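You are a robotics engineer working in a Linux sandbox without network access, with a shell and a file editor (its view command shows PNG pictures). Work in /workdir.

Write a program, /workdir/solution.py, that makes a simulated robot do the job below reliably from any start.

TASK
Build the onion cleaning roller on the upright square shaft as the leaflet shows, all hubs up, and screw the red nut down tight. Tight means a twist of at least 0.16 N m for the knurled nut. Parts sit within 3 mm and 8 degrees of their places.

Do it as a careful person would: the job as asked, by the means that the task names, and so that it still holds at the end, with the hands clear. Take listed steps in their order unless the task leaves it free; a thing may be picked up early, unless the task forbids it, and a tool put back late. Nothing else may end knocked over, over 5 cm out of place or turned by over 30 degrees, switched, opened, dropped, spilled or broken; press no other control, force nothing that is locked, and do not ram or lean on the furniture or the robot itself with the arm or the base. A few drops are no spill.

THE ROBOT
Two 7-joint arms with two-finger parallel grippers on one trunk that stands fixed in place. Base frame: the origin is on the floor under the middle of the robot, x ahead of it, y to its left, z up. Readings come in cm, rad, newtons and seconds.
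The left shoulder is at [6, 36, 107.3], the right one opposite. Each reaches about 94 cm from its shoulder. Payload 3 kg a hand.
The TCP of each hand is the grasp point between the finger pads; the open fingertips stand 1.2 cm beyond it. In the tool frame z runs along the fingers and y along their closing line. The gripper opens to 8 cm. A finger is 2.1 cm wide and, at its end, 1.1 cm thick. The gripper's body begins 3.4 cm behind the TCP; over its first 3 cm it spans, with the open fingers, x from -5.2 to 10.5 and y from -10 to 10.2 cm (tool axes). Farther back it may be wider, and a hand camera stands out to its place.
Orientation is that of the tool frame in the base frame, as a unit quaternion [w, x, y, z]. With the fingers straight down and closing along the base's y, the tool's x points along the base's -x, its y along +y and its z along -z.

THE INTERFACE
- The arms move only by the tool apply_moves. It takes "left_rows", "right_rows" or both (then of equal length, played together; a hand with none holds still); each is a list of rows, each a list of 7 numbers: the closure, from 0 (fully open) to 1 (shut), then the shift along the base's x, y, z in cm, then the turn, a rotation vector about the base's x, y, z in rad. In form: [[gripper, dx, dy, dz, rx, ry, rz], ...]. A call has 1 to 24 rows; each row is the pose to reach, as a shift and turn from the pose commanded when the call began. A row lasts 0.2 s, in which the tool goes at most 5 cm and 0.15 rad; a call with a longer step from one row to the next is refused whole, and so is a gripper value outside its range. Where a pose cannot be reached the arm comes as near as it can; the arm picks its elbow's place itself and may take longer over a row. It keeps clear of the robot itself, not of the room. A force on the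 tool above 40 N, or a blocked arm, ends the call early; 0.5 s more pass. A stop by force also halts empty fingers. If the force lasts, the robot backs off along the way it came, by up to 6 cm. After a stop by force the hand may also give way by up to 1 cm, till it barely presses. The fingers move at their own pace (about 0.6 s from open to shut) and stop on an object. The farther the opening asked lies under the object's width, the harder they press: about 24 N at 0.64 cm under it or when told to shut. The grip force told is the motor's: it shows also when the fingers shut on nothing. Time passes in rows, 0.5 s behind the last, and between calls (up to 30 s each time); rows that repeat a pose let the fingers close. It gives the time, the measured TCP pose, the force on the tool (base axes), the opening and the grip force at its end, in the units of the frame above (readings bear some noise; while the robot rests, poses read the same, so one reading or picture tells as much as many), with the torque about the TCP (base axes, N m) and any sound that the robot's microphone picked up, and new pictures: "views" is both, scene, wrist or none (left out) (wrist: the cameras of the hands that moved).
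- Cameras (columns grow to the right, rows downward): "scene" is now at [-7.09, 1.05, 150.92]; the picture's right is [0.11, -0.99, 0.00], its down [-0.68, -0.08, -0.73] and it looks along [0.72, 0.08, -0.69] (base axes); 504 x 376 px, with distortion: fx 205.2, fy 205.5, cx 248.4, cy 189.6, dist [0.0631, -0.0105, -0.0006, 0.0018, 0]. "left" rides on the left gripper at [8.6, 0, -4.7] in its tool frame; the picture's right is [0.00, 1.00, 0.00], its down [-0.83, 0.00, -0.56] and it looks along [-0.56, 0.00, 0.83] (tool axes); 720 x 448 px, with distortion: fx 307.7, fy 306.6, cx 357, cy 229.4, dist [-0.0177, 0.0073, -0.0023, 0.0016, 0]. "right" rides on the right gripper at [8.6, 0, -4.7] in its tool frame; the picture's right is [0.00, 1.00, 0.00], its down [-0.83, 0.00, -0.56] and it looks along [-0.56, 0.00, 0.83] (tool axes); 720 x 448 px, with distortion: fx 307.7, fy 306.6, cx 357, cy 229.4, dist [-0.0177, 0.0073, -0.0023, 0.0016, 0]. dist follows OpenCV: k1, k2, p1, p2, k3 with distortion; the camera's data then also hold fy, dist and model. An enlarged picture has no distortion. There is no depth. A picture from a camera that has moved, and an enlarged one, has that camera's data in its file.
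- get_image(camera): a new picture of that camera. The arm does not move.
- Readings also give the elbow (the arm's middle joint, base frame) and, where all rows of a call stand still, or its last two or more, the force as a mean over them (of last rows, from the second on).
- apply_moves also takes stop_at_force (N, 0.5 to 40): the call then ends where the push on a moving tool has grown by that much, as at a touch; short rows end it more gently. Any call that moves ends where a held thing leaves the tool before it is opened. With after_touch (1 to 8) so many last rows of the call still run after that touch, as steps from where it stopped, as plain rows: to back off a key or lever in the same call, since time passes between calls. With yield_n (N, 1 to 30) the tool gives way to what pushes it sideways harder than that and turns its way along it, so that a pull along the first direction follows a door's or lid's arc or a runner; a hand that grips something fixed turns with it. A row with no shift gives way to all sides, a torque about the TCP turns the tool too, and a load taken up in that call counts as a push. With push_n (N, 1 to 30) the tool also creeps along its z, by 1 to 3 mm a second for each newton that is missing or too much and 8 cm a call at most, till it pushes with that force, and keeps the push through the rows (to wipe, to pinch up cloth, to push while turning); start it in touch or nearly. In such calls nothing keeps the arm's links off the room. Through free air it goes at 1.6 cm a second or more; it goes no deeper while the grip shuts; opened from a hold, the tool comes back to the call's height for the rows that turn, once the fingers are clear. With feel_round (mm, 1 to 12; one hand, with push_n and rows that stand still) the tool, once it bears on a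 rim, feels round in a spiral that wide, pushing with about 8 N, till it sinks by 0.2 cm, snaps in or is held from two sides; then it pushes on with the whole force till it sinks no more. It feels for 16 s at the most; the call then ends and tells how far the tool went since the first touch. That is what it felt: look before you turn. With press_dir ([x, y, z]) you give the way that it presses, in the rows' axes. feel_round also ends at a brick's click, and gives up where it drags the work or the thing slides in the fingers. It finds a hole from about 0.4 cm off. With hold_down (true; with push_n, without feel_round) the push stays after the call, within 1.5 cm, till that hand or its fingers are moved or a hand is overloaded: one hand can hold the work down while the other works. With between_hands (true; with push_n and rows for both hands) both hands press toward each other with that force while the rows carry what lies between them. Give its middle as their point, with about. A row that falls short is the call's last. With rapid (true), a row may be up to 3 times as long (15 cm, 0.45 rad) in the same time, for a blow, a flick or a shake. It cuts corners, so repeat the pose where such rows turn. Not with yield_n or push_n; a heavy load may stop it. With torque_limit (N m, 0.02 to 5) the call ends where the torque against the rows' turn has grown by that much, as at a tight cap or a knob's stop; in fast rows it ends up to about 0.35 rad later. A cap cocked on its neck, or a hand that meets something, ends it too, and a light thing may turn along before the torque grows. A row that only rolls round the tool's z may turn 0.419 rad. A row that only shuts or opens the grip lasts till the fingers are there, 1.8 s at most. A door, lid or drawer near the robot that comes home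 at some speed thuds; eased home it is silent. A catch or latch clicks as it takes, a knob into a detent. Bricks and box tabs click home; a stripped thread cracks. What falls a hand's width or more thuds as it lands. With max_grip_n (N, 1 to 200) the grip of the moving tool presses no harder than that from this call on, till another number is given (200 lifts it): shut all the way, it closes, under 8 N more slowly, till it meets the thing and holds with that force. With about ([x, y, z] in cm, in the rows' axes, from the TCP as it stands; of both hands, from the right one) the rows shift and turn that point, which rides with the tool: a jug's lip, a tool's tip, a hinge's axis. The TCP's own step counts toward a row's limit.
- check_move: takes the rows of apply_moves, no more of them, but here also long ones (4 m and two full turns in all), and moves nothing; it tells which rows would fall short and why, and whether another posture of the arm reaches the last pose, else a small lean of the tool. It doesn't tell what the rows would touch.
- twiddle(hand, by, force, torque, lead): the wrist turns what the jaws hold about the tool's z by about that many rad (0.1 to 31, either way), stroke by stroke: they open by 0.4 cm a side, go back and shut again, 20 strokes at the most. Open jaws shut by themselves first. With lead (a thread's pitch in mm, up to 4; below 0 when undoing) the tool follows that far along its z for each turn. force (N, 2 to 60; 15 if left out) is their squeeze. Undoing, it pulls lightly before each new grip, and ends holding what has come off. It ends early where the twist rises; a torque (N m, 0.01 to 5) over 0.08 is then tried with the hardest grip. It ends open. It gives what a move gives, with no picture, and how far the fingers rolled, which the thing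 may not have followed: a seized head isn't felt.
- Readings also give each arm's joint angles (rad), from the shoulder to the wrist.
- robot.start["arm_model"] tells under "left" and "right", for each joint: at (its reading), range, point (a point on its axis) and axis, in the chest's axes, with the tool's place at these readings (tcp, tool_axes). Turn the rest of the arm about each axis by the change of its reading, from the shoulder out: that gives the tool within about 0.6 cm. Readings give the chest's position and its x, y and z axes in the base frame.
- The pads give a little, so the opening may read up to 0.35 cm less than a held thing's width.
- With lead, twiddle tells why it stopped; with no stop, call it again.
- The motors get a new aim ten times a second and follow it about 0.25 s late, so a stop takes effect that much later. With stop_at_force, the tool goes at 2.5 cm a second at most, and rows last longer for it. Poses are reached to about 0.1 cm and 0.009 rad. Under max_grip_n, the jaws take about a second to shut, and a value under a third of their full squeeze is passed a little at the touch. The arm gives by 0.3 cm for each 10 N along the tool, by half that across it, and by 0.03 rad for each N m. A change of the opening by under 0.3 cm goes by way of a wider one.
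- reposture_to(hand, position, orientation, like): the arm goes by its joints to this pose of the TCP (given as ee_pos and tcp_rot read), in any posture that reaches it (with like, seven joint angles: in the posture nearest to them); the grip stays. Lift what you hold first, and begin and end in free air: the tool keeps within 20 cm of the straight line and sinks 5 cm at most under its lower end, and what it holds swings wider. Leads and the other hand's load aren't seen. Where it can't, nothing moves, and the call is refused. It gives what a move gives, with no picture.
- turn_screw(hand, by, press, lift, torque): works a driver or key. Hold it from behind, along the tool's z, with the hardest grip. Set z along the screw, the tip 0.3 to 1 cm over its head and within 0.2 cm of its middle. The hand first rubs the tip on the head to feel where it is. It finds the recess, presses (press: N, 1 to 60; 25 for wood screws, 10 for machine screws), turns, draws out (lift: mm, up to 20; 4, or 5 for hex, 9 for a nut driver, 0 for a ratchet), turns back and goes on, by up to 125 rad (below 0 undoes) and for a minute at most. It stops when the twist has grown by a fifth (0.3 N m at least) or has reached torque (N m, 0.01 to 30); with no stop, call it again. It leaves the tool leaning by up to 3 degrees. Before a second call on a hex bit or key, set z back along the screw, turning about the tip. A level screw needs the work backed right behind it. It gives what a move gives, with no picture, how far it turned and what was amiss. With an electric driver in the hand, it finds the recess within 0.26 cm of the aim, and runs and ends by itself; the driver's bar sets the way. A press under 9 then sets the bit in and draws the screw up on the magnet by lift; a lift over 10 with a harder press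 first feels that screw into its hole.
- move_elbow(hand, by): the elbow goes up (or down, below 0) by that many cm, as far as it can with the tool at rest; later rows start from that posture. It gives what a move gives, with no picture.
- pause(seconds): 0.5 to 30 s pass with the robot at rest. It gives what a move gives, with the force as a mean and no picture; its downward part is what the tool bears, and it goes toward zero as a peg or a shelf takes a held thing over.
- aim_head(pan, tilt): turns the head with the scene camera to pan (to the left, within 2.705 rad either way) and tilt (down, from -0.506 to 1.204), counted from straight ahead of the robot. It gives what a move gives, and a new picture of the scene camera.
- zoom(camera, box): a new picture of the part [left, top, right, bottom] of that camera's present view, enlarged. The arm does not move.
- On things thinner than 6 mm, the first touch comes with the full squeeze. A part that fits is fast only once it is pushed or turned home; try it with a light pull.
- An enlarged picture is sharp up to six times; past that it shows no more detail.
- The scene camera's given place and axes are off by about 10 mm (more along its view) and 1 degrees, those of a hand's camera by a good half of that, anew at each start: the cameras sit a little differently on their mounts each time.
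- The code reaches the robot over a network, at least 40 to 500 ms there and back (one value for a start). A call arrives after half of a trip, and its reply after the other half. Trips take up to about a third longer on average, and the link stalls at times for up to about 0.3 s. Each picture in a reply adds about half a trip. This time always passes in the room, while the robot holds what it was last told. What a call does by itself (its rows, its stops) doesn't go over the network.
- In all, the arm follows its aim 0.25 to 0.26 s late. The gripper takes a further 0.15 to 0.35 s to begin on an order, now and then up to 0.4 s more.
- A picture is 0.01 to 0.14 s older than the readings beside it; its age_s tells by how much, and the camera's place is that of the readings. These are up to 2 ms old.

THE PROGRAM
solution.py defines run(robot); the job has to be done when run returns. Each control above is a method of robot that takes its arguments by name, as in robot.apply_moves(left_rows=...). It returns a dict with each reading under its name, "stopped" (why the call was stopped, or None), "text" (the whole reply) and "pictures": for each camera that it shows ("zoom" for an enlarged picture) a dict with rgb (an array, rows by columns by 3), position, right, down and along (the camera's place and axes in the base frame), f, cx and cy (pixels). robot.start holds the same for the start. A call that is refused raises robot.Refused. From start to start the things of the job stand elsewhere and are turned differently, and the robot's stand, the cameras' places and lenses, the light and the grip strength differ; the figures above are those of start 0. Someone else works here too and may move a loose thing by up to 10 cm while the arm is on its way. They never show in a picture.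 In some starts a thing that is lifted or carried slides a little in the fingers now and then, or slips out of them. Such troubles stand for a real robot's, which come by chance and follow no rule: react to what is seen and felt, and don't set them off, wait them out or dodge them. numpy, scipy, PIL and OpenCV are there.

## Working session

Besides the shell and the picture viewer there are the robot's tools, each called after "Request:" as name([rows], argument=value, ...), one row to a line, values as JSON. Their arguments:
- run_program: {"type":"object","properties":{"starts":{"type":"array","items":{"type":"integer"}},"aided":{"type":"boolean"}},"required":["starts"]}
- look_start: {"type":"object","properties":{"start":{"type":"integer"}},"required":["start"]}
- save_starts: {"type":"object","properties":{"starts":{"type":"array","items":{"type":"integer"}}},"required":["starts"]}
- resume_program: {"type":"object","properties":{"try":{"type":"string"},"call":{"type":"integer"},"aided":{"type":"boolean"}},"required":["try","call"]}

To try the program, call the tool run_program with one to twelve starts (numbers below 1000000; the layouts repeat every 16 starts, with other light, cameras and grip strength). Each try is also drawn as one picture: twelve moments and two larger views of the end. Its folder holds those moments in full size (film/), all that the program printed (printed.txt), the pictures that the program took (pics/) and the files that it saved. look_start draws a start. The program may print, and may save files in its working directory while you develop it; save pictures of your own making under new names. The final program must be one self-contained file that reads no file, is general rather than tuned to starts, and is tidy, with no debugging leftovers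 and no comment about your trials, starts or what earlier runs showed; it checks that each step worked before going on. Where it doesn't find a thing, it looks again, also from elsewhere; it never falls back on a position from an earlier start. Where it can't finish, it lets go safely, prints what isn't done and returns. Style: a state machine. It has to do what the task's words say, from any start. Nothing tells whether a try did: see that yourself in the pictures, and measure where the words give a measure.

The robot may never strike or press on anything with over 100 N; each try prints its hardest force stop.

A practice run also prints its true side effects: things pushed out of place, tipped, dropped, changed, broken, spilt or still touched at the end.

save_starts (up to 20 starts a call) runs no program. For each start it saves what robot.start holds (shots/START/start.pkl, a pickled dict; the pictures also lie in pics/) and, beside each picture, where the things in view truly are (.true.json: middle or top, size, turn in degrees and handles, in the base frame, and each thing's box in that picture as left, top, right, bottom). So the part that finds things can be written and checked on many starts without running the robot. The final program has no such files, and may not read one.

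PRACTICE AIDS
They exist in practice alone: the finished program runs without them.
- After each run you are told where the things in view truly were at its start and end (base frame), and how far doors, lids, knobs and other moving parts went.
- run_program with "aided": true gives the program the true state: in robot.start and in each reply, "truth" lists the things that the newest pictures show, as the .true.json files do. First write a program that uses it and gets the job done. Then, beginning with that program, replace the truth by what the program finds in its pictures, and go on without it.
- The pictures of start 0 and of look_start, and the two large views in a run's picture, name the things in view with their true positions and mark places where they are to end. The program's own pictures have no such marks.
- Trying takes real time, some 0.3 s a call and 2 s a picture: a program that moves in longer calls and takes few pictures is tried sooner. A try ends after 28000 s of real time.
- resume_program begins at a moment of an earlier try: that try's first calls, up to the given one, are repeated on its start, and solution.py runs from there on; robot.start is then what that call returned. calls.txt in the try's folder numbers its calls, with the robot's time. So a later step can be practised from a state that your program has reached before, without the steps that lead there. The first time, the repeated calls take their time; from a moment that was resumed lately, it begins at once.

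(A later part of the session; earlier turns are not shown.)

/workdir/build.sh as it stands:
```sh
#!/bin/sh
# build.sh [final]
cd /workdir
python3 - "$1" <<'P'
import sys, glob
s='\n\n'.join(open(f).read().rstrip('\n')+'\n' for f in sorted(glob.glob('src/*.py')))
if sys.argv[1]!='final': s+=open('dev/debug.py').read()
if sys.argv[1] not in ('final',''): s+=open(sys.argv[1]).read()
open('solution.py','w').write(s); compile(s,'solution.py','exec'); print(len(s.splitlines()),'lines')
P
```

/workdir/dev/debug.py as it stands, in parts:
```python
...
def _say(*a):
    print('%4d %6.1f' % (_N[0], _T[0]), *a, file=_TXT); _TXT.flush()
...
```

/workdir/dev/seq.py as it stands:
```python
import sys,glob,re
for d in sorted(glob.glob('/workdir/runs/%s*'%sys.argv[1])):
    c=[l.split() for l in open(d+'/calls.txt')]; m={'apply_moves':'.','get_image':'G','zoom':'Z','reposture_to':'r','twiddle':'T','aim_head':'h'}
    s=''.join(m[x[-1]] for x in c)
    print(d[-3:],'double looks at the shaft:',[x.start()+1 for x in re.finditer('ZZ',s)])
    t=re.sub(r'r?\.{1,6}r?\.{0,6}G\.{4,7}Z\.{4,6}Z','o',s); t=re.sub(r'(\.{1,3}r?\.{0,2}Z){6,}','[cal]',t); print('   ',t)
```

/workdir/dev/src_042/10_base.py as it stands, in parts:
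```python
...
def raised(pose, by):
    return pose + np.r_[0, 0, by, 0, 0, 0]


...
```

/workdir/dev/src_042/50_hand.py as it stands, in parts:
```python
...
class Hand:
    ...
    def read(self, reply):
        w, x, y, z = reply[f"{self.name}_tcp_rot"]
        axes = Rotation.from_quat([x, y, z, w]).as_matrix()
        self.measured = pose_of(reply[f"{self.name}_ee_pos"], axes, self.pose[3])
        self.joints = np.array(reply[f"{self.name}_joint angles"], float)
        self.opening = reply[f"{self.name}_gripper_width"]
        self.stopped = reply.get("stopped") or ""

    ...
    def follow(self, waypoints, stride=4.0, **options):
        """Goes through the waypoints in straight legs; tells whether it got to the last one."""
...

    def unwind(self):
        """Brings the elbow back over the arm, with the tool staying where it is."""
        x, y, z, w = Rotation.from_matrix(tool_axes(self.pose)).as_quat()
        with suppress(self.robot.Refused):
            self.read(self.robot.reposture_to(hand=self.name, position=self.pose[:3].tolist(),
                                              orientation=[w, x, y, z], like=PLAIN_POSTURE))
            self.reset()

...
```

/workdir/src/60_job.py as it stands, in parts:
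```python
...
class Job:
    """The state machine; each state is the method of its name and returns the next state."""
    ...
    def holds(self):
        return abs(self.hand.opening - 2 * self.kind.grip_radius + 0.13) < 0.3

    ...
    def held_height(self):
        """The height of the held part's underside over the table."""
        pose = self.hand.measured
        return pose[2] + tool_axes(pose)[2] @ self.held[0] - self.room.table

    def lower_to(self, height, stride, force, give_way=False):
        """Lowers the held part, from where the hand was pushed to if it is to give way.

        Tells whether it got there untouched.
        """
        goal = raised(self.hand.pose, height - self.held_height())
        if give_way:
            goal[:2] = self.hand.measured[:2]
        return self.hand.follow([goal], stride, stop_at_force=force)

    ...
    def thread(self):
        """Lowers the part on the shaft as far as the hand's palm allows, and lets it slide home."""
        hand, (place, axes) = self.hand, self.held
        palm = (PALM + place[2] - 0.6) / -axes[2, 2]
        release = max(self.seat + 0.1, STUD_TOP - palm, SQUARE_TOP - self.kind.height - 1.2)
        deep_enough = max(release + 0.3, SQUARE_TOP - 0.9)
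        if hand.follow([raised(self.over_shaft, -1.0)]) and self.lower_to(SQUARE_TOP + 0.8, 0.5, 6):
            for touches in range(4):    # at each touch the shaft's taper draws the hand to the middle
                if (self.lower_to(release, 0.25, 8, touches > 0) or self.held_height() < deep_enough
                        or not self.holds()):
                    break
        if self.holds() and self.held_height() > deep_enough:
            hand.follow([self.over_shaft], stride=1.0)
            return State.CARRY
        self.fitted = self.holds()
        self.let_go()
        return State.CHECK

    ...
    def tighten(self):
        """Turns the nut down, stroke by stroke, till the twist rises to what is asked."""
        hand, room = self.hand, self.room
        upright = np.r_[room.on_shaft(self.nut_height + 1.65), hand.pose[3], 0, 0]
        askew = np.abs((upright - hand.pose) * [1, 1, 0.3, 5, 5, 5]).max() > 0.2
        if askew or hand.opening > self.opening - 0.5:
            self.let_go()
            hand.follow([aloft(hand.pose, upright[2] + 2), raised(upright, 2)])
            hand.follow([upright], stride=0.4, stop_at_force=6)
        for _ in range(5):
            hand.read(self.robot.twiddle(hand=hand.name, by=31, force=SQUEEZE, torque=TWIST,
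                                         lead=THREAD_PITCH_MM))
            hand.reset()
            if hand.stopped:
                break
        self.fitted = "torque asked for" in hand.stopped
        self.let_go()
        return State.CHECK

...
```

Request:
resume_program(try="046_start604", call=277)

```text
start 604: the program ran to its end; ended at 1204 s after 241 calls; force stops 0; side effects: star spacer3 is still touched; picture: runs/050_start604/film.png
truly, at the start (base frame, cm): ball bearing middle [68.4, -10.8, 74.6], turned -87.0 degrees; end flange middle [79.4, -2.0, 74.6], turned -93.0 degrees; blue star middle [61.3, 16.3, 74.9], turned -74.0 degrees; white spacer middle [59.7, -4.3, 74.5], turned -114.0 degrees; yellow star middle [62.0, 31.7, 74.9], turned -84.0 degrees; white spacer middle [60.1, -10.8, 74.5], turned -95.0 degrees; blue star middle [73.9, 33.9, 74.9], turned -60.0 degrees; white spacer middle [59.0, -17.8, 74.5], turned -92.0 degrees; yellow star middle [87.7, 34.0, 74.9], turned -101.0 degrees; white spacer middle [61.7, -24.5, 74.5], turned -116.0 degrees; blue star middle [74.5, 20.3, 74.9], turned -94.0 degrees; end flange middle [80.2, -12.5, 74.6], turned -85.0 degrees; ball bearing middle [71.6, -18.6, 74.6], turned -73.0 degrees; white spacer middle [68.3, -24.5, 74.5], turned -98.0 degrees; drive pulley middle [87.6, -27.0, 74.8], turned -57.0 degrees; knurled nut middle [78.9, -27.8, 74.8], turned 112.0 degrees
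truly, at the end (base frame, cm): ball bearing middle [67.5, 4.0, 77.0], turned -78.0 degrees; end flange middle [67.5, 4.0, 78.2], turned -90.0 degrees; blue star middle [67.5, 4.0, 79.8], turned -90.0 degrees; yellow star middle [67.5, 4.0, 82.7], turned -90.0 degrees; white spacer middle [67.5, 4.0, 84.1], turned -102.0 degrees; blue star middle [67.5, 4.0, 91.3], turned -90.0 degrees; white spacer middle [67.5, 4.0, 87.0], turned -70.0 degrees; yellow star middle [67.5, 4.0, 88.4], turned -90.0 degrees; white spacer middle [67.3, 4.0, 101.3], turned -85.0 degrees; blue star middle [67.5, 4.0, 85.5], turned -90.0 degrees; end flange middle [67.5, 4.0, 92.8], turned -90.0 degrees; ball bearing middle [67.5, 4.0, 94.1], turned -51.0 degrees; white spacer middle [67.5, 4.0, 89.9], turned -76.0 degrees; drive pulley middle [87.6, -27.0, 74.8], turned -57.0 degrees; knurled nut middle [78.9, -27.8, 74.8], turned 112.0 degrees; leaflet middle [96.3, 3.0, 87.3], turned -85.0 degrees
] [ 0.06 -0.01 -1.  ]
1 (0.2, 0) touches 3 height 22.74 JAM held [-0.15  0.04  1.48] [ 0.09 -0.01 -1.  ]
1.6 (0.2, 0) touches 1 height 21.37 OK held [-0.04  0.02  1.37] [ 0.12 -0.02 -0.99]
0 (0, 0.2) touches 3 height 22.65 JAM held [-0.14  0.03  1.43] [ 0.17 -0.03 -0.99]
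1 (0, 0.2) touches 2 height 21.32 OK held [-0.17  0.07  1.46] [ 0.15 -0.03 -0.99]
1.6 (0, 0.2) touches 3 height 21.36 OK held [-0.16  0.06  1.45] [ 0.16 -0.02 -0.99]
0 (-0.2, 0) touches 1 height 21.35 OK held [-0.2   0.05  1.47] [ 0.16 -0.02 -0.99]
1 (-0.2, 0) touches 2 height 21.38 OK held [-0.1   0.02  1.41] [ 0.15 -0.02 -0.99]
1.6 (-0.2, 0) touches 1 height 21.28 OK held [-0.14  0.07  1.45] [ 0.13 -0.03 -0.99]
0 (0, -0.2) touches 1 height 21.23 OK held [-0.04  0.03  1.38] [ 0.12 -0.02 -0.99]
1 (0, -0.2) touches 0 height 21.46 OK held [-0.18  0.    1.47] [ 0.16 -0.01 -0.99]
1.6 (0, -0.2) touches 0 height 21.38 OK held [-0.19  0.06  1.49] [ 0.15 -0.01 -0.99]
0 (0.32, 0) touches 3 height 22.70 JAM held [-0.17  0.05  1.47] [ 0.13 -0.01 -0.99]
1 (0.32, 0) touches 2 height 21.26 OK held [-0.05  0.03  1.3 ] [ 0.24  0.01 -0.97]
1.6 (0.32, 0) touches 2 height 21.34 OK held [-0.13  0.01  1.34] [ 0.24 -0.   -0.97]
0 (0, 0.32) touches 3 height 23.05 JAM held [0.01 0.05 1.27] [ 0.23 -0.01 -0.97]
1 (0, 0.32) touches 3 height 22.89 JAM held [-0.15 -0.    1.35] [ 0.25 -0.   -0.97]
1.6 (0, 0.32) touches 3 height 21.28 OK held [-0.07  0.05  1.32] [ 0.24 -0.01 -0.97]
0 (-0.32, 0) touches 3 height 22.99 JAM held [-0.12  0.02  1.34] [ 0.25 -0.01 -0.97]
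1 (-0.32, 0) touches 2 height 21.37 OK held [-0.07  0.03  1.3 ] [ 0.24  0.   -0.97]
1.6 (-0.32, 0) touches 1 height 21.62 OK held [-0.12  0.01  1.34] [ 0.25  0.01 -0.97]
0 (0, -0.32) touches 2 height 21.38 OK held [-0.16  0.05  1.38] [ 0.25  0.   -0.97]
1 (0, -0.32) touches 2 height 21.33 OK held [-0.14  0.01  1.36] [ 0.25  0.01 -0.97]
1.6 (0, -0.32) touches 1 height 21.35 OK held [-0.02  0.03  1.28] [ 0.24  0.02 -0.97]
0 (0.2, 0.2) touches 3 height 22.74 JAM held [-0.04  0.01  1.31] [ 0.23  0.02 -0.97]
1 (0.2, 0.2) touches 2 height 21.18 OK held [-0.17  0.    1.38] [ 0.25  0.01 -0.97]
1.6 (0.2, 0.2) touches 1 height 21.28 OK held [-0.02  0.02  1.29] [ 0.23  0.02 -0.97]
0 (-0.2, -0.2) touches 3 height 21.41 OK held [-0.1   0.02  1.34] [ 0.24  0.02 -0.97]
1 (-0.2, -0.2) touches 2 height 21.33 OK held [0.02 0.01 1.28] [ 0.23  0.03 -0.97]
1.6 (-0.2, -0.2) touches 2 height 21.32 OK held [-0.07  0.    1.32] [ 0.24  0.02 -0.97]
calls 241 sim 1203.7 real 464 cpu 51
```

```bash
cd /workdir && cp dev/solution_final_046.py solution.py; cat runs/$(ls runs | tail -1)/printed.txt
```

```text
0 (0.2, 0) touches 2 height 21.52 OK held [-0.02  0.01  1.42] [ 0.06 -0.01 -1.  ]
1 (0.2, 0) touches 3 height 22.74 JAM held [-0.15  0.04  1.48] [ 0.09 -0.01 -1.  ]
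1.6 (0.2, 0) touches 1 height 21.37 OK held [-0.04  0.02  1.37] [ 0.12 -0.02 -0.99]
0 (0, 0.2) touches 3 height 22.65 JAM held [-0.14  0.03  1.43] [ 0.17 -0.03 -0.99]
1 (0, 0.2) touches 2 height 21.32 OK held [-0.17  0.07  1.46] [ 0.15 -0.03 -0.99]
1.6 (0, 0.2) touches 3 height 21.36 OK held [-0.16  0.06  1.45] [ 0.16 -0.02 -0.99]
0 (-0.2, 0) touches 1 height 21.35 OK held [-0.2   0.05  1.47] [ 0.16 -0.02 -0.99]
1 (-0.2, 0) touches 2 height 21.38 OK held [-0.1   0.02  1.41] [ 0.15 -0.02 -0.99]
1.6 (-0.2, 0) touches 1 height 21.28 OK held [-0.14  0.07  1.45] [ 0.13 -0.03 -0.99]
0 (0, -0.2) touches 1 height 21.23 OK held [-0.04  0.03  1.38] [ 0.12 -0.02 -0.99]
1 (0, -0.2) touches 0 height 21.46 OK held [-0.18  0.    1.47] [ 0.16 -0.01 -0.99]
1.6 (0, -0.2) touches 0 height 21.38 OK held [-0.19  0.06  1.49] [ 0.15 -0.01 -0.99]
0 (0.32, 0) touches 3 height 22.70 JAM held [-0.17  0.05  1.47] [ 0.13 -0.01 -0.99]
1 (0.32, 0) touches 2 height 21.26 OK held [-0.05  0.03  1.3 ] [ 0.24  0.01 -0.97]
1.6 (0.32, 0) touches 2 height 21.34 OK held [-0.13  0.01  1.34] [ 0.24 -0.   -0.97]
0 (0, 0.32) touches 3 height 23.05 JAM held [0.01 0.05 1.27] [ 0.23 -0.01 -0.97]
1 (0, 0.32) touches 3 height 22.89 JAM held [-0.15 -0.    1.35] [ 0.25 -0.   -0.97]
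1.6 (0, 0.32) touches 3 height 21.28 OK held [-0.07  0.05  1.32] [ 0.24 -0.01 -0.97]
0 (-0.32, 0) touches 3 height 22.99 JAM held [-0.12  0.02  1.34] [ 0.25 -0.01 -0.97]
1 (-0.32, 0) touches 2 height 21.37 OK held [-0.07  0.03  1.3 ] [ 0.24  0.   -0.97]
1.6 (-0.32, 0) touches 1 height 21.62 OK held [-0.12  0.01  1.34] [ 0.25  0.01 -0.97]
0 (0, -0.32) touches 2 height 21.38 OK held [-0.16  0.05  1.38] [ 0.25  0.   -0.97]
1 (0, -0.32) touches 2 height 21.33 OK held [-0.14  0.01  1.36] [ 0.25  0.01 -0.97]
1.6 (0, -0.32) touches 1 height 21.35 OK held [-0.02  0.03  1.28] [ 0.24  0.02 -0.97]
0 (0.2, 0.2) touches 3 height 22.74 JAM held [-0.04  0.01  1.31] [ 0.23  0.02 -0.97]
1 (0.2, 0.2) touches 2 height 21.18 OK held [-0.17  0.    1.38] [ 0.25  0.01 -0.97]
1.6 (0.2, 0.2) touches 1 height 21.28 OK held [-0.02  0.02  1.29] [ 0.23  0.02 -0.97]
0 (-0.2, -0.2) touches 3 height 21.41 OK held [-0.1   0.02  1.34] [ 0.24  0.02 -0.97]
1 (-0.2, -0.2) touches 2 height 21.33 OK held [0.02 0.01 1.28] [ 0.23  0.03 -0.97]
1.6 (-0.2, -0.2) touches 2 height 21.32 OK held [-0.07  0.    1.32] [ 0.24  0.02 -0.97]
calls 241 sim 1203.7 real 464 cpu 51
```

```bash
cd /workdir && cp -r src dev/src_046 && cat dev/ed.py && grep -ln "def lower_to\|def unwind" src/* && PYTHONPATH=dev python3 - <<'P'
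import re
def sub(path, old, new):
    s=open(path).read(); assert s.count(old)==1,(path,old,s.count(old)); open(path,'w').write(s.replace(old,new))
sub('src/60_job.py','''    def lower_to(self, height, stride, force, give_way=False):
        """Lowers the held part, from where the hand was pushed to if it is to give way.

        Tells whether it got there untouched.
        """
        goal = raised(self.hand.pose, height - self.held_height())
        if give_way:
            goal[:2] = self.hand.measured[:2]
        return''','''    def lower_to(self, height, stride, force):
        """Lowers the held part; tells whether it got there untouched."""
        goal = raised(self.hand.pose, height - self.held_height())
        return''')
sub('src/60_job.py','''            for touches in range(4):    # at each touch the shaft's taper draws the hand to the middle
                if (self.lower_to(release, 0.25, 8, touches > 0) or self.held_height() < deep_enough
                        or not self.holds()):
                    break
''','''            for _ in range(5):
                if self.lower_to(release, 0.25, 8) or self.held_height() < deep_enough or not self.holds():
                    break
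                hand.give_way()     # the shaft's taper pushes the hand toward the middle
''')
sub('src/50_hand.py','''    def unwind(self):''','''    def give_way(self):
        """Steps aside the way that a touch has pushed the hand, and a little farther."""
        self.follow([self.pose + 1.6 * (self.measured - self.pose) * [1, 1, 0, 0, 0, 0]])

    def unwind(self):''')
P
cat > dev/x3.py <<'P'

_rng = np.random.default_rng(int(_time.time() * 1000) % 100000)
_th = Job.thread
def _t(self):
    a = _rng.uniform(0, 2 * np.pi); b = 0.22 * np.array([np.cos(a), np.sin(a)]); _say('  BIAS', b)
    self.over_shaft = self.over_shaft + np.r_[b, 0, 0, 0, 0]
    return _th(self)
Job.thread = _t
_lt = Job.lower_to
def _l(self, *a):
    r = _lt(self, *a); _say('  lower', a, r, 'height %.2f' % self.held_height()); return r
Job.lower_to = _l
P
./build.sh dev/x3.py; awk 'length>110' src/*.py
```

```text
def sub(f,a,b):
    f='/workdir/src/'+f if '/' not in f else f
    s=open(f).read(); assert s.count(a)==1,(f,a,s.count(a)); open(f,'w').write(s.replace(a,b))
src/50_hand.py
src/60_job.py
1771 lines
```

Request:
run_program(starts=[612,613,614,615])

```text
start 612: the program ran to its end; ended at 1099 s after 362 calls; force stops 0; side effects: none; picture: runs/051_start612/film.png
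truly, at the start (base frame, cm): ball bearing middle [69.5, -8.4, 74.6], turned -95.0 degrees; end flange middle [80.6, -4.9, 74.6], turned -79.0 degrees; blue star middle [62.9, 17.9, 74.9], turned -77.0 degrees; white spacer middle [58.5, -1.8, 74.5], turned -100.0 degrees; yellow star middle [63.3, 34.4, 74.9], turned -77.0 degrees; white spacer middle [63.2, -14.8, 74.5], turned -109.0 degrees; blue star middle [75.2, 30.9, 74.9], turned -77.0 degrees; white spacer middle [58.4, -21.3, 74.5], turned -101.0 degrees; yellow star middle [89.0, 34.9, 74.9], turned -92.0 degrees; white spacer middle [60.1, -28.1, 74.5], turned -86.0 degrees; blue star middle [78.6, 19.7, 74.9], turned -89.0 degrees; end flange middle [80.0, -20.0, 74.6], turned -102.0 degrees; ball bearing middle [71.5, -17.4, 74.6], turned -65.0 degrees; white spacer middle [70.2, -27.3, 74.5], turned -116.0 degrees; drive pulley middle [90.8, -24.3, 74.8], turned -101.0 degrees; knurled nut middle [82.4, -27.9, 74.8], turned 58.0 degrees
truly, at the end (base frame, cm): ball bearing middle [67.5, 4.0, 77.0], turned -114.0 degrees; end flange middle [67.5, 4.0, 78.2], turned -90.0 degrees; blue star middle [67.5, 4.0, 79.8], turned -90.0 degrees; yellow star middle [67.5, 4.0, 82.7], turned -90.0 degrees; white spacer middle [67.5, 4.0, 84.1], turned -73.0 degrees; blue star middle [67.5, 4.0, 91.3], turned -90.0 degrees; white spacer middle [67.5, 4.0, 87.0], turned -78.0 degrees; yellow star middle [67.5, 4.0, 88.4], turned -90.0 degrees; white spacer middle [67.5, 4.0, 95.2], turned -64.0 degrees; blue star middle [67.5, 4.0, 85.5], turned -90.0 degrees; end flange middle [67.5, 4.0, 92.8], turned -90.0 degrees; ball bearing middle [67.4, 4.0, 94.1], turned -45.0 degrees; white spacer middle [67.5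, 4.0, 89.9], turned -94.0 degrees; drive pulley middle [67.5, 4.0, 96.6], turned -90.0 degrees; knurled nut middle [67.5, 4.0, 98.2], turned 84.0 degrees
calls 362 sim 1099.0 real 870 cpu 173

start 613: the program ran to its end; ended at 963 s after 338 calls; force stops 0; side effects: none; picture: runs/051_start613/film.png
truly, at the start (base frame, cm): ball bearing middle [68.8, -7.9, 74.6], turned -85.0 degrees; end flange middle [78.3, -3.2, 74.6], turned -117.0 degrees; blue star middle [62.5, 16.9, 74.9], turned -72.0 degrees; white spacer middle [59.8, -4.5, 74.5], turned -98.0 degrees; yellow star middle [64.0, 33.7, 74.9], turned -93.0 degrees; white spacer middle [60.3, -9.7, 74.5], turned -109.0 degrees; blue star middle [75.4, 33.4, 74.9], turned -70.0 degrees; white spacer middle [57.9, -15.8, 74.5], turned -94.0 degrees; yellow star middle [87.9, 34.6, 74.9], turned -93.0 degrees; white spacer middle [61.6, -26.4, 74.5], turned -139.0 degrees; blue star middle [77.9, 18.9, 74.9], turned -51.0 degrees; end flange middle [77.6, -14.2, 74.6], turned -109.0 degrees; ball bearing middle [69.9, -19.6, 74.6], turned -89.0 degrees; white spacer middle [77.6, -24.7, 74.5], turned -79.0 degrees; drive pulley middle [84.9, -28.4, 74.8], turned -69.0 degrees; knurled nut middle [68.1, -13.7, 74.8], turned 82.0 degrees
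truly, at the end (base frame, cm): ball bearing middle [67.5, 3.9, 77.0], turned -80.0 degrees; end flange middle [67.5, 4.0, 78.2], turned -180.0 degrees; blue star middle [67.5, 4.0, 79.8], turned -90.0 degrees; yellow star middle [67.5, 4.0, 82.7], turned -91.0 degrees; white spacer middle [67.5, 4.0, 84.1], turned -108.0 degrees; blue star middle [67.5, 4.0, 91.3], turned -90.0 degrees; white spacer middle [67.5, 3.9, 87.0], turned -73.0 degrees; yellow star middle [67.5, 4.0, 88.4], turned -90.0 degrees; white spacer middle [67.5, 4.0, 95.2], turned -117.0 degrees; blue star middle [67.5, 4.0, 85.5], turned 0.0 degrees; end flange middle [67.5, 4.0, 92.8], turned -90.0 degrees; ball bearing middle [67.5, 4.0, 94.1], turned -66.0 degrees; white spacer middle [67.5, 4.1, 89.9], turned -56.0 degrees; drive pulley middle [67.5, 4.0, 96.6], turned -1.0 degrees; knurled nut middle [67.5, 4.0, 98.2], turned -175.0 degrees
calls 338 sim 963.0 real 790 cpu 156

start 614: the program ran to its end; ended at 893 s after 315 calls; force stops 0; side effects: none; picture: runs/051_start614/film.png
truly, at the start (base frame, cm): ball bearing middle [69.6, -7.0, 74.6], turned -72.0 degrees; end flange middle [77.2, -5.9, 74.6], turned -77.0 degrees; blue star middle [62.3, 17.0, 74.9], turned -71.0 degrees; white spacer middle [59.4, -3.3, 74.5], turned -72.0 degrees; yellow star middle [62.6, 30.3, 74.9], turned -85.0 degrees; white spacer middle [61.1, -9.0, 74.5], turned -83.0 degrees; blue star middle [73.9, 31.3, 74.9], turned -79.0 degrees; white spacer middle [60.4, -15.8, 74.5], turned -72.0 degrees; yellow star middle [88.8, 34.9, 74.9], turned -80.0 degrees; white spacer middle [62.3, -29.6, 74.5], turned -118.0 degrees; blue star middle [79.6, 11.3, 74.9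], turned -70.0 degrees; end flange middle [79.3, -15.8, 74.6], turned -112.0 degrees; ball bearing middle [69.8, -15.5, 74.6], turned -74.0 degrees; white spacer middle [68.4, -26.9, 74.5], turned -72.0 degrees; drive pulley middle [87.9, -27.1, 74.8], turned -101.0 degrees; knurled nut middle [74.8, -24.3, 74.8], turned 106.0 degrees
truly, at the end (base frame, cm): ball bearing middle [67.5, 4.1, 77.0], turned -77.0 degrees; end flange middle [67.5, 4.0, 78.2], turned -90.0 degrees; blue star middle [67.5, 4.0, 79.8], turned -88.0 degrees; yellow star middle [67.5, 4.0, 82.7], turned -90.0 degrees; white spacer middle [67.5, 4.0, 84.1], turned -82.0 degrees; blue star middle [67.5, 4.0, 91.3], turned -90.0 degrees; white spacer middle [67.6, 4.0, 87.0], turned -48.0 degrees; yellow star middle [67.5, 4.0, 88.4], turned -90.0 degrees; white spacer middle [67.5, 4.0, 95.2], turned -96.0 degrees; blue star middle [67.5, 4.0, 85.5], turned -91.0 degrees; end flange middle [67.5, 4.0, 92.8], turned -90.0 degrees; ball bearing middle [67.5, 4.0, 94.1], turned -53.0 degrees; white spacer middle [67.5, 4.0, 89.9], turned -45.0 degrees; drive pulley middle [67.5, 4.0, 96.6], turned -90.0 degrees; knurled nut middle [67.5, 4.0, 98.2], turned 131.0 degrees
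calls 315 sim 893.0 real 733 cpu 143

start 615: the program ran to its end; ended at 1196 s after 412 calls; force stops 0; side effects: none; picture: runs/051_start615/film.png
truly, at the start (base frame, cm): ball bearing middle [71.2, -10.0, 74.6], turned -83.0 degrees; end flange middle [79.1, -4.5, 74.6], turned -93.0 degrees; blue star middle [62.0, 18.2, 74.9], turned -81.0 degrees; white spacer middle [65.2, -7.9, 74.5], turned -67.0 degrees; yellow star middle [62.3, 32.8, 74.9], turned -94.0 degrees; white spacer middle [59.2, -11.4, 74.5], turned -104.0 degrees; blue star middle [74.7, 31.5, 74.9], turned -65.0 degrees; white spacer middle [61.5, -19.3, 74.5], turned -79.0 degrees; yellow star middle [91.6, 33.1, 74.9], turned -70.0 degrees; white spacer middle [62.0, -24.6, 74.5], turned -89.0 degrees; blue star middle [81.0, 19.4, 74.9], turned -97.0 degrees; end flange middle [83.8, -17.1, 74.6], turned -82.0 degrees; ball bearing middle [70.2, -18.5, 74.6], turned -104.0 degrees; white spacer middle [74.3, -29.2, 74.5], turned -99.0 degrees; drive pulley middle [89.6, -27.3, 74.8], turned -70.0 degrees; knurled nut middle [80.4, -29.1, 74.8], turned 76.0 degrees
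truly, at the end (base frame, cm): ball bearing middle [67.5, 4.0, 77.0], turned -84.0 degrees; end flange middle [67.5, 4.0, 78.2], turned -91.0 degrees; blue star middle [67.5, 4.0, 79.8], turned -90.0 degrees; yellow star middle [67.5, 4.0, 82.7], turned -90.0 degrees; white spacer middle [67.5, 3.9, 84.1], turned -105.0 degrees; blue star middle [67.5, 4.0, 91.3], turned -90.0 degrees; white spacer middle [67.5, 4.0, 87.0], turned -41.0 degrees; yellow star middle [67.5, 4.0, 88.4], turned -90.0 degrees; white spacer middle [67.5, 4.1, 89.9], turned -71.0 degrees; blue star middle [67.5, 4.0, 85.5], turned -90.0 degrees; end flange middle [67.5, 4.0, 92.8], turned -89.0 degrees; ball bearing middle [67.4, 4.0, 94.1], turned -81.0 degrees; white spacer middle [67.4, 4.0, 95.2], turned -76.0 degrees; drive pulley middle [67.5, 4.0, 96.6], turned -90.0 degrees; knurled nut middle [67.5, 4.0, 98.2], turned 103.0 degrees
calls 412 sim 1195.7 real 949 cpu 205
```

```bash
cd /workdir && cp dev/solution_final_046.py solution.py && python3 - <<'P'
import glob,re,collections
for f in sorted(glob.glob('/workdir/runs/051*/log.txt')):
    out=[]
    for l in open(f):
        m=re.search(r'THREAD (\d+) ([a-z ]+)',l)
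        if m: out.append([m.group(1)+m.group(2).split()[-1][:3],0])
        elif 'lower' in l and ', 0.25, 8)' in l: out[-1][1]+=1
    print(f.split('/')[-2],' '.join(f'{a}:{n}' for a,n in out))
P
python3 dev/seq.py 051
```

```text
051_start612 0bea:3 1fla:1 2sta:1 3spa:1 4sta:2 5spa:1 6sta:1 7spa:1 8sta:2 9spa:5 9spa:2 10sta:2 11fla:1 12bea:1 13spa:5 14pul:2
051_start613 0bea:1 1fla:1 2sta:1 3spa:1 4sta:1 5spa:1 6sta:2 7spa:5 8sta:5 8sta:1 9spa:1 10sta:1 11fla:2 12bea:2 13spa:1 14pul:4
051_start614 0bea:2 1fla:1 2sta:1 3spa:2 4sta:1 5spa:1 6sta:1 7spa:1 8sta:1 9spa:2 10sta:2 11fla:2 12bea:3 13spa:1 14pul:1
051_start615 0bea:1 1fla:1 2sta:1 3spa:2 4sta:1 5spa:2 6sta:1 7spa:2 8sta:2 9spa:5 10sta:2 11fla:2 12bea:2 13spa:1 14pul:2
612 double looks at the shaft: [275, 278]
    [cal].G.G[cal].G.G.....Z.........Zooo...G......G.G.G.....Z.......Zooo....G.....Z.......Z....G.....Z.............Z.......Z...G.....Z.......Zo.G.......ZZ.ZZ.G...G.Go.G.....Z.............Z..G.....Z........Z.G.....Z...TTT..Z..
613 double looks at the shaft: []
    [cal].G.G[cal].Goooooo....G.......G.G.....Z.......Z....G.....Z............Z....G.....Z.............Z.Z......Zoo...G.....Z.......Z.G.....Z.......Zo..G.....Z...........Z.G.....Z..TTT..Z..
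614 double looks at the shaft: []
    [cal].G.G[cal].G.G.....Z.......Zoo...G.......G..r..G.....Z.......Zooooo....G.....Z.......Z...G.....Z.......Z...G.....Z.......Z.G.....Z........Zoo.G.....Z...TTT..Z..
615 double looks at the shaft: [189, 192, 285, 288, 359, 362]
    [cal].G.G[cal].Gooo...G.....Z.......Zo...G.....Z.......Zo...G.....Z.......Z....G........ZZ.ZZ.G.G..r..G....G.....Z.......Z....G.....Z...........Z...G......G.G.....Z.......Z....G.......ZZ.ZZ.G.r..G.G....G.....Z........Z.G.....Z.......Zo..G.......ZZ.ZZ.G...G.G....G.....Z.......Z.G.....Z......TTT..Z..
```

```bash
cd /workdir && ./build.sh final && cp solution.py dev/solution_final_052.py && diff dev/solution_final_046.py solution.py; grep -n "DEBUG\|pickle\|open(\|_say" solution.py; awk 'length>110' solution.py; python3 -m pyflakes solution.py 2>&1 | head; ls runs | tail -5
```

```text
1671 lines
1022a1023,1026
>     def give_way(self):
>         """Steps aside the way that a touch has pushed the hand, and a little farther."""
>         self.follow([self.pose + 1.6 * (self.measured - self.pose) * [1, 1, 0, 0, 0, 0]])
> 
1414,1418c1418,1419
<     def lower_to(self, height, stride, force, give_way=False):
<         """Lowers the held part, from where the hand was pushed to if it is to give way.
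< 
<         Tells whether it got there untouched.
<         """
---
>     def lower_to(self, height, stride, force):
>         """Lowers the held part; tells whether it got there untouched."""
1420,1421d1420
<         if give_way:
<             goal[:2] = self.hand.measured[:2]
1584,1586c1583,1584
<             for touches in range(4):    # at each touch the shaft's taper draws the hand to the middle
<                 if (self.lower_to(release, 0.25, 8, touches > 0) or self.held_height() < deep_enough
<                         or not self.holds()):
---
>             for _ in range(5):
>                 if self.lower_to(release, 0.25, 8) or self.held_height() < deep_enough or not self.holds():
1587a1586
>                 hand.give_way()     # the shaft's taper pushes the hand toward the middle
python3.13: No module named pyflakes
050_start604
051_start612
051_start613
051_start614
051_start615
```

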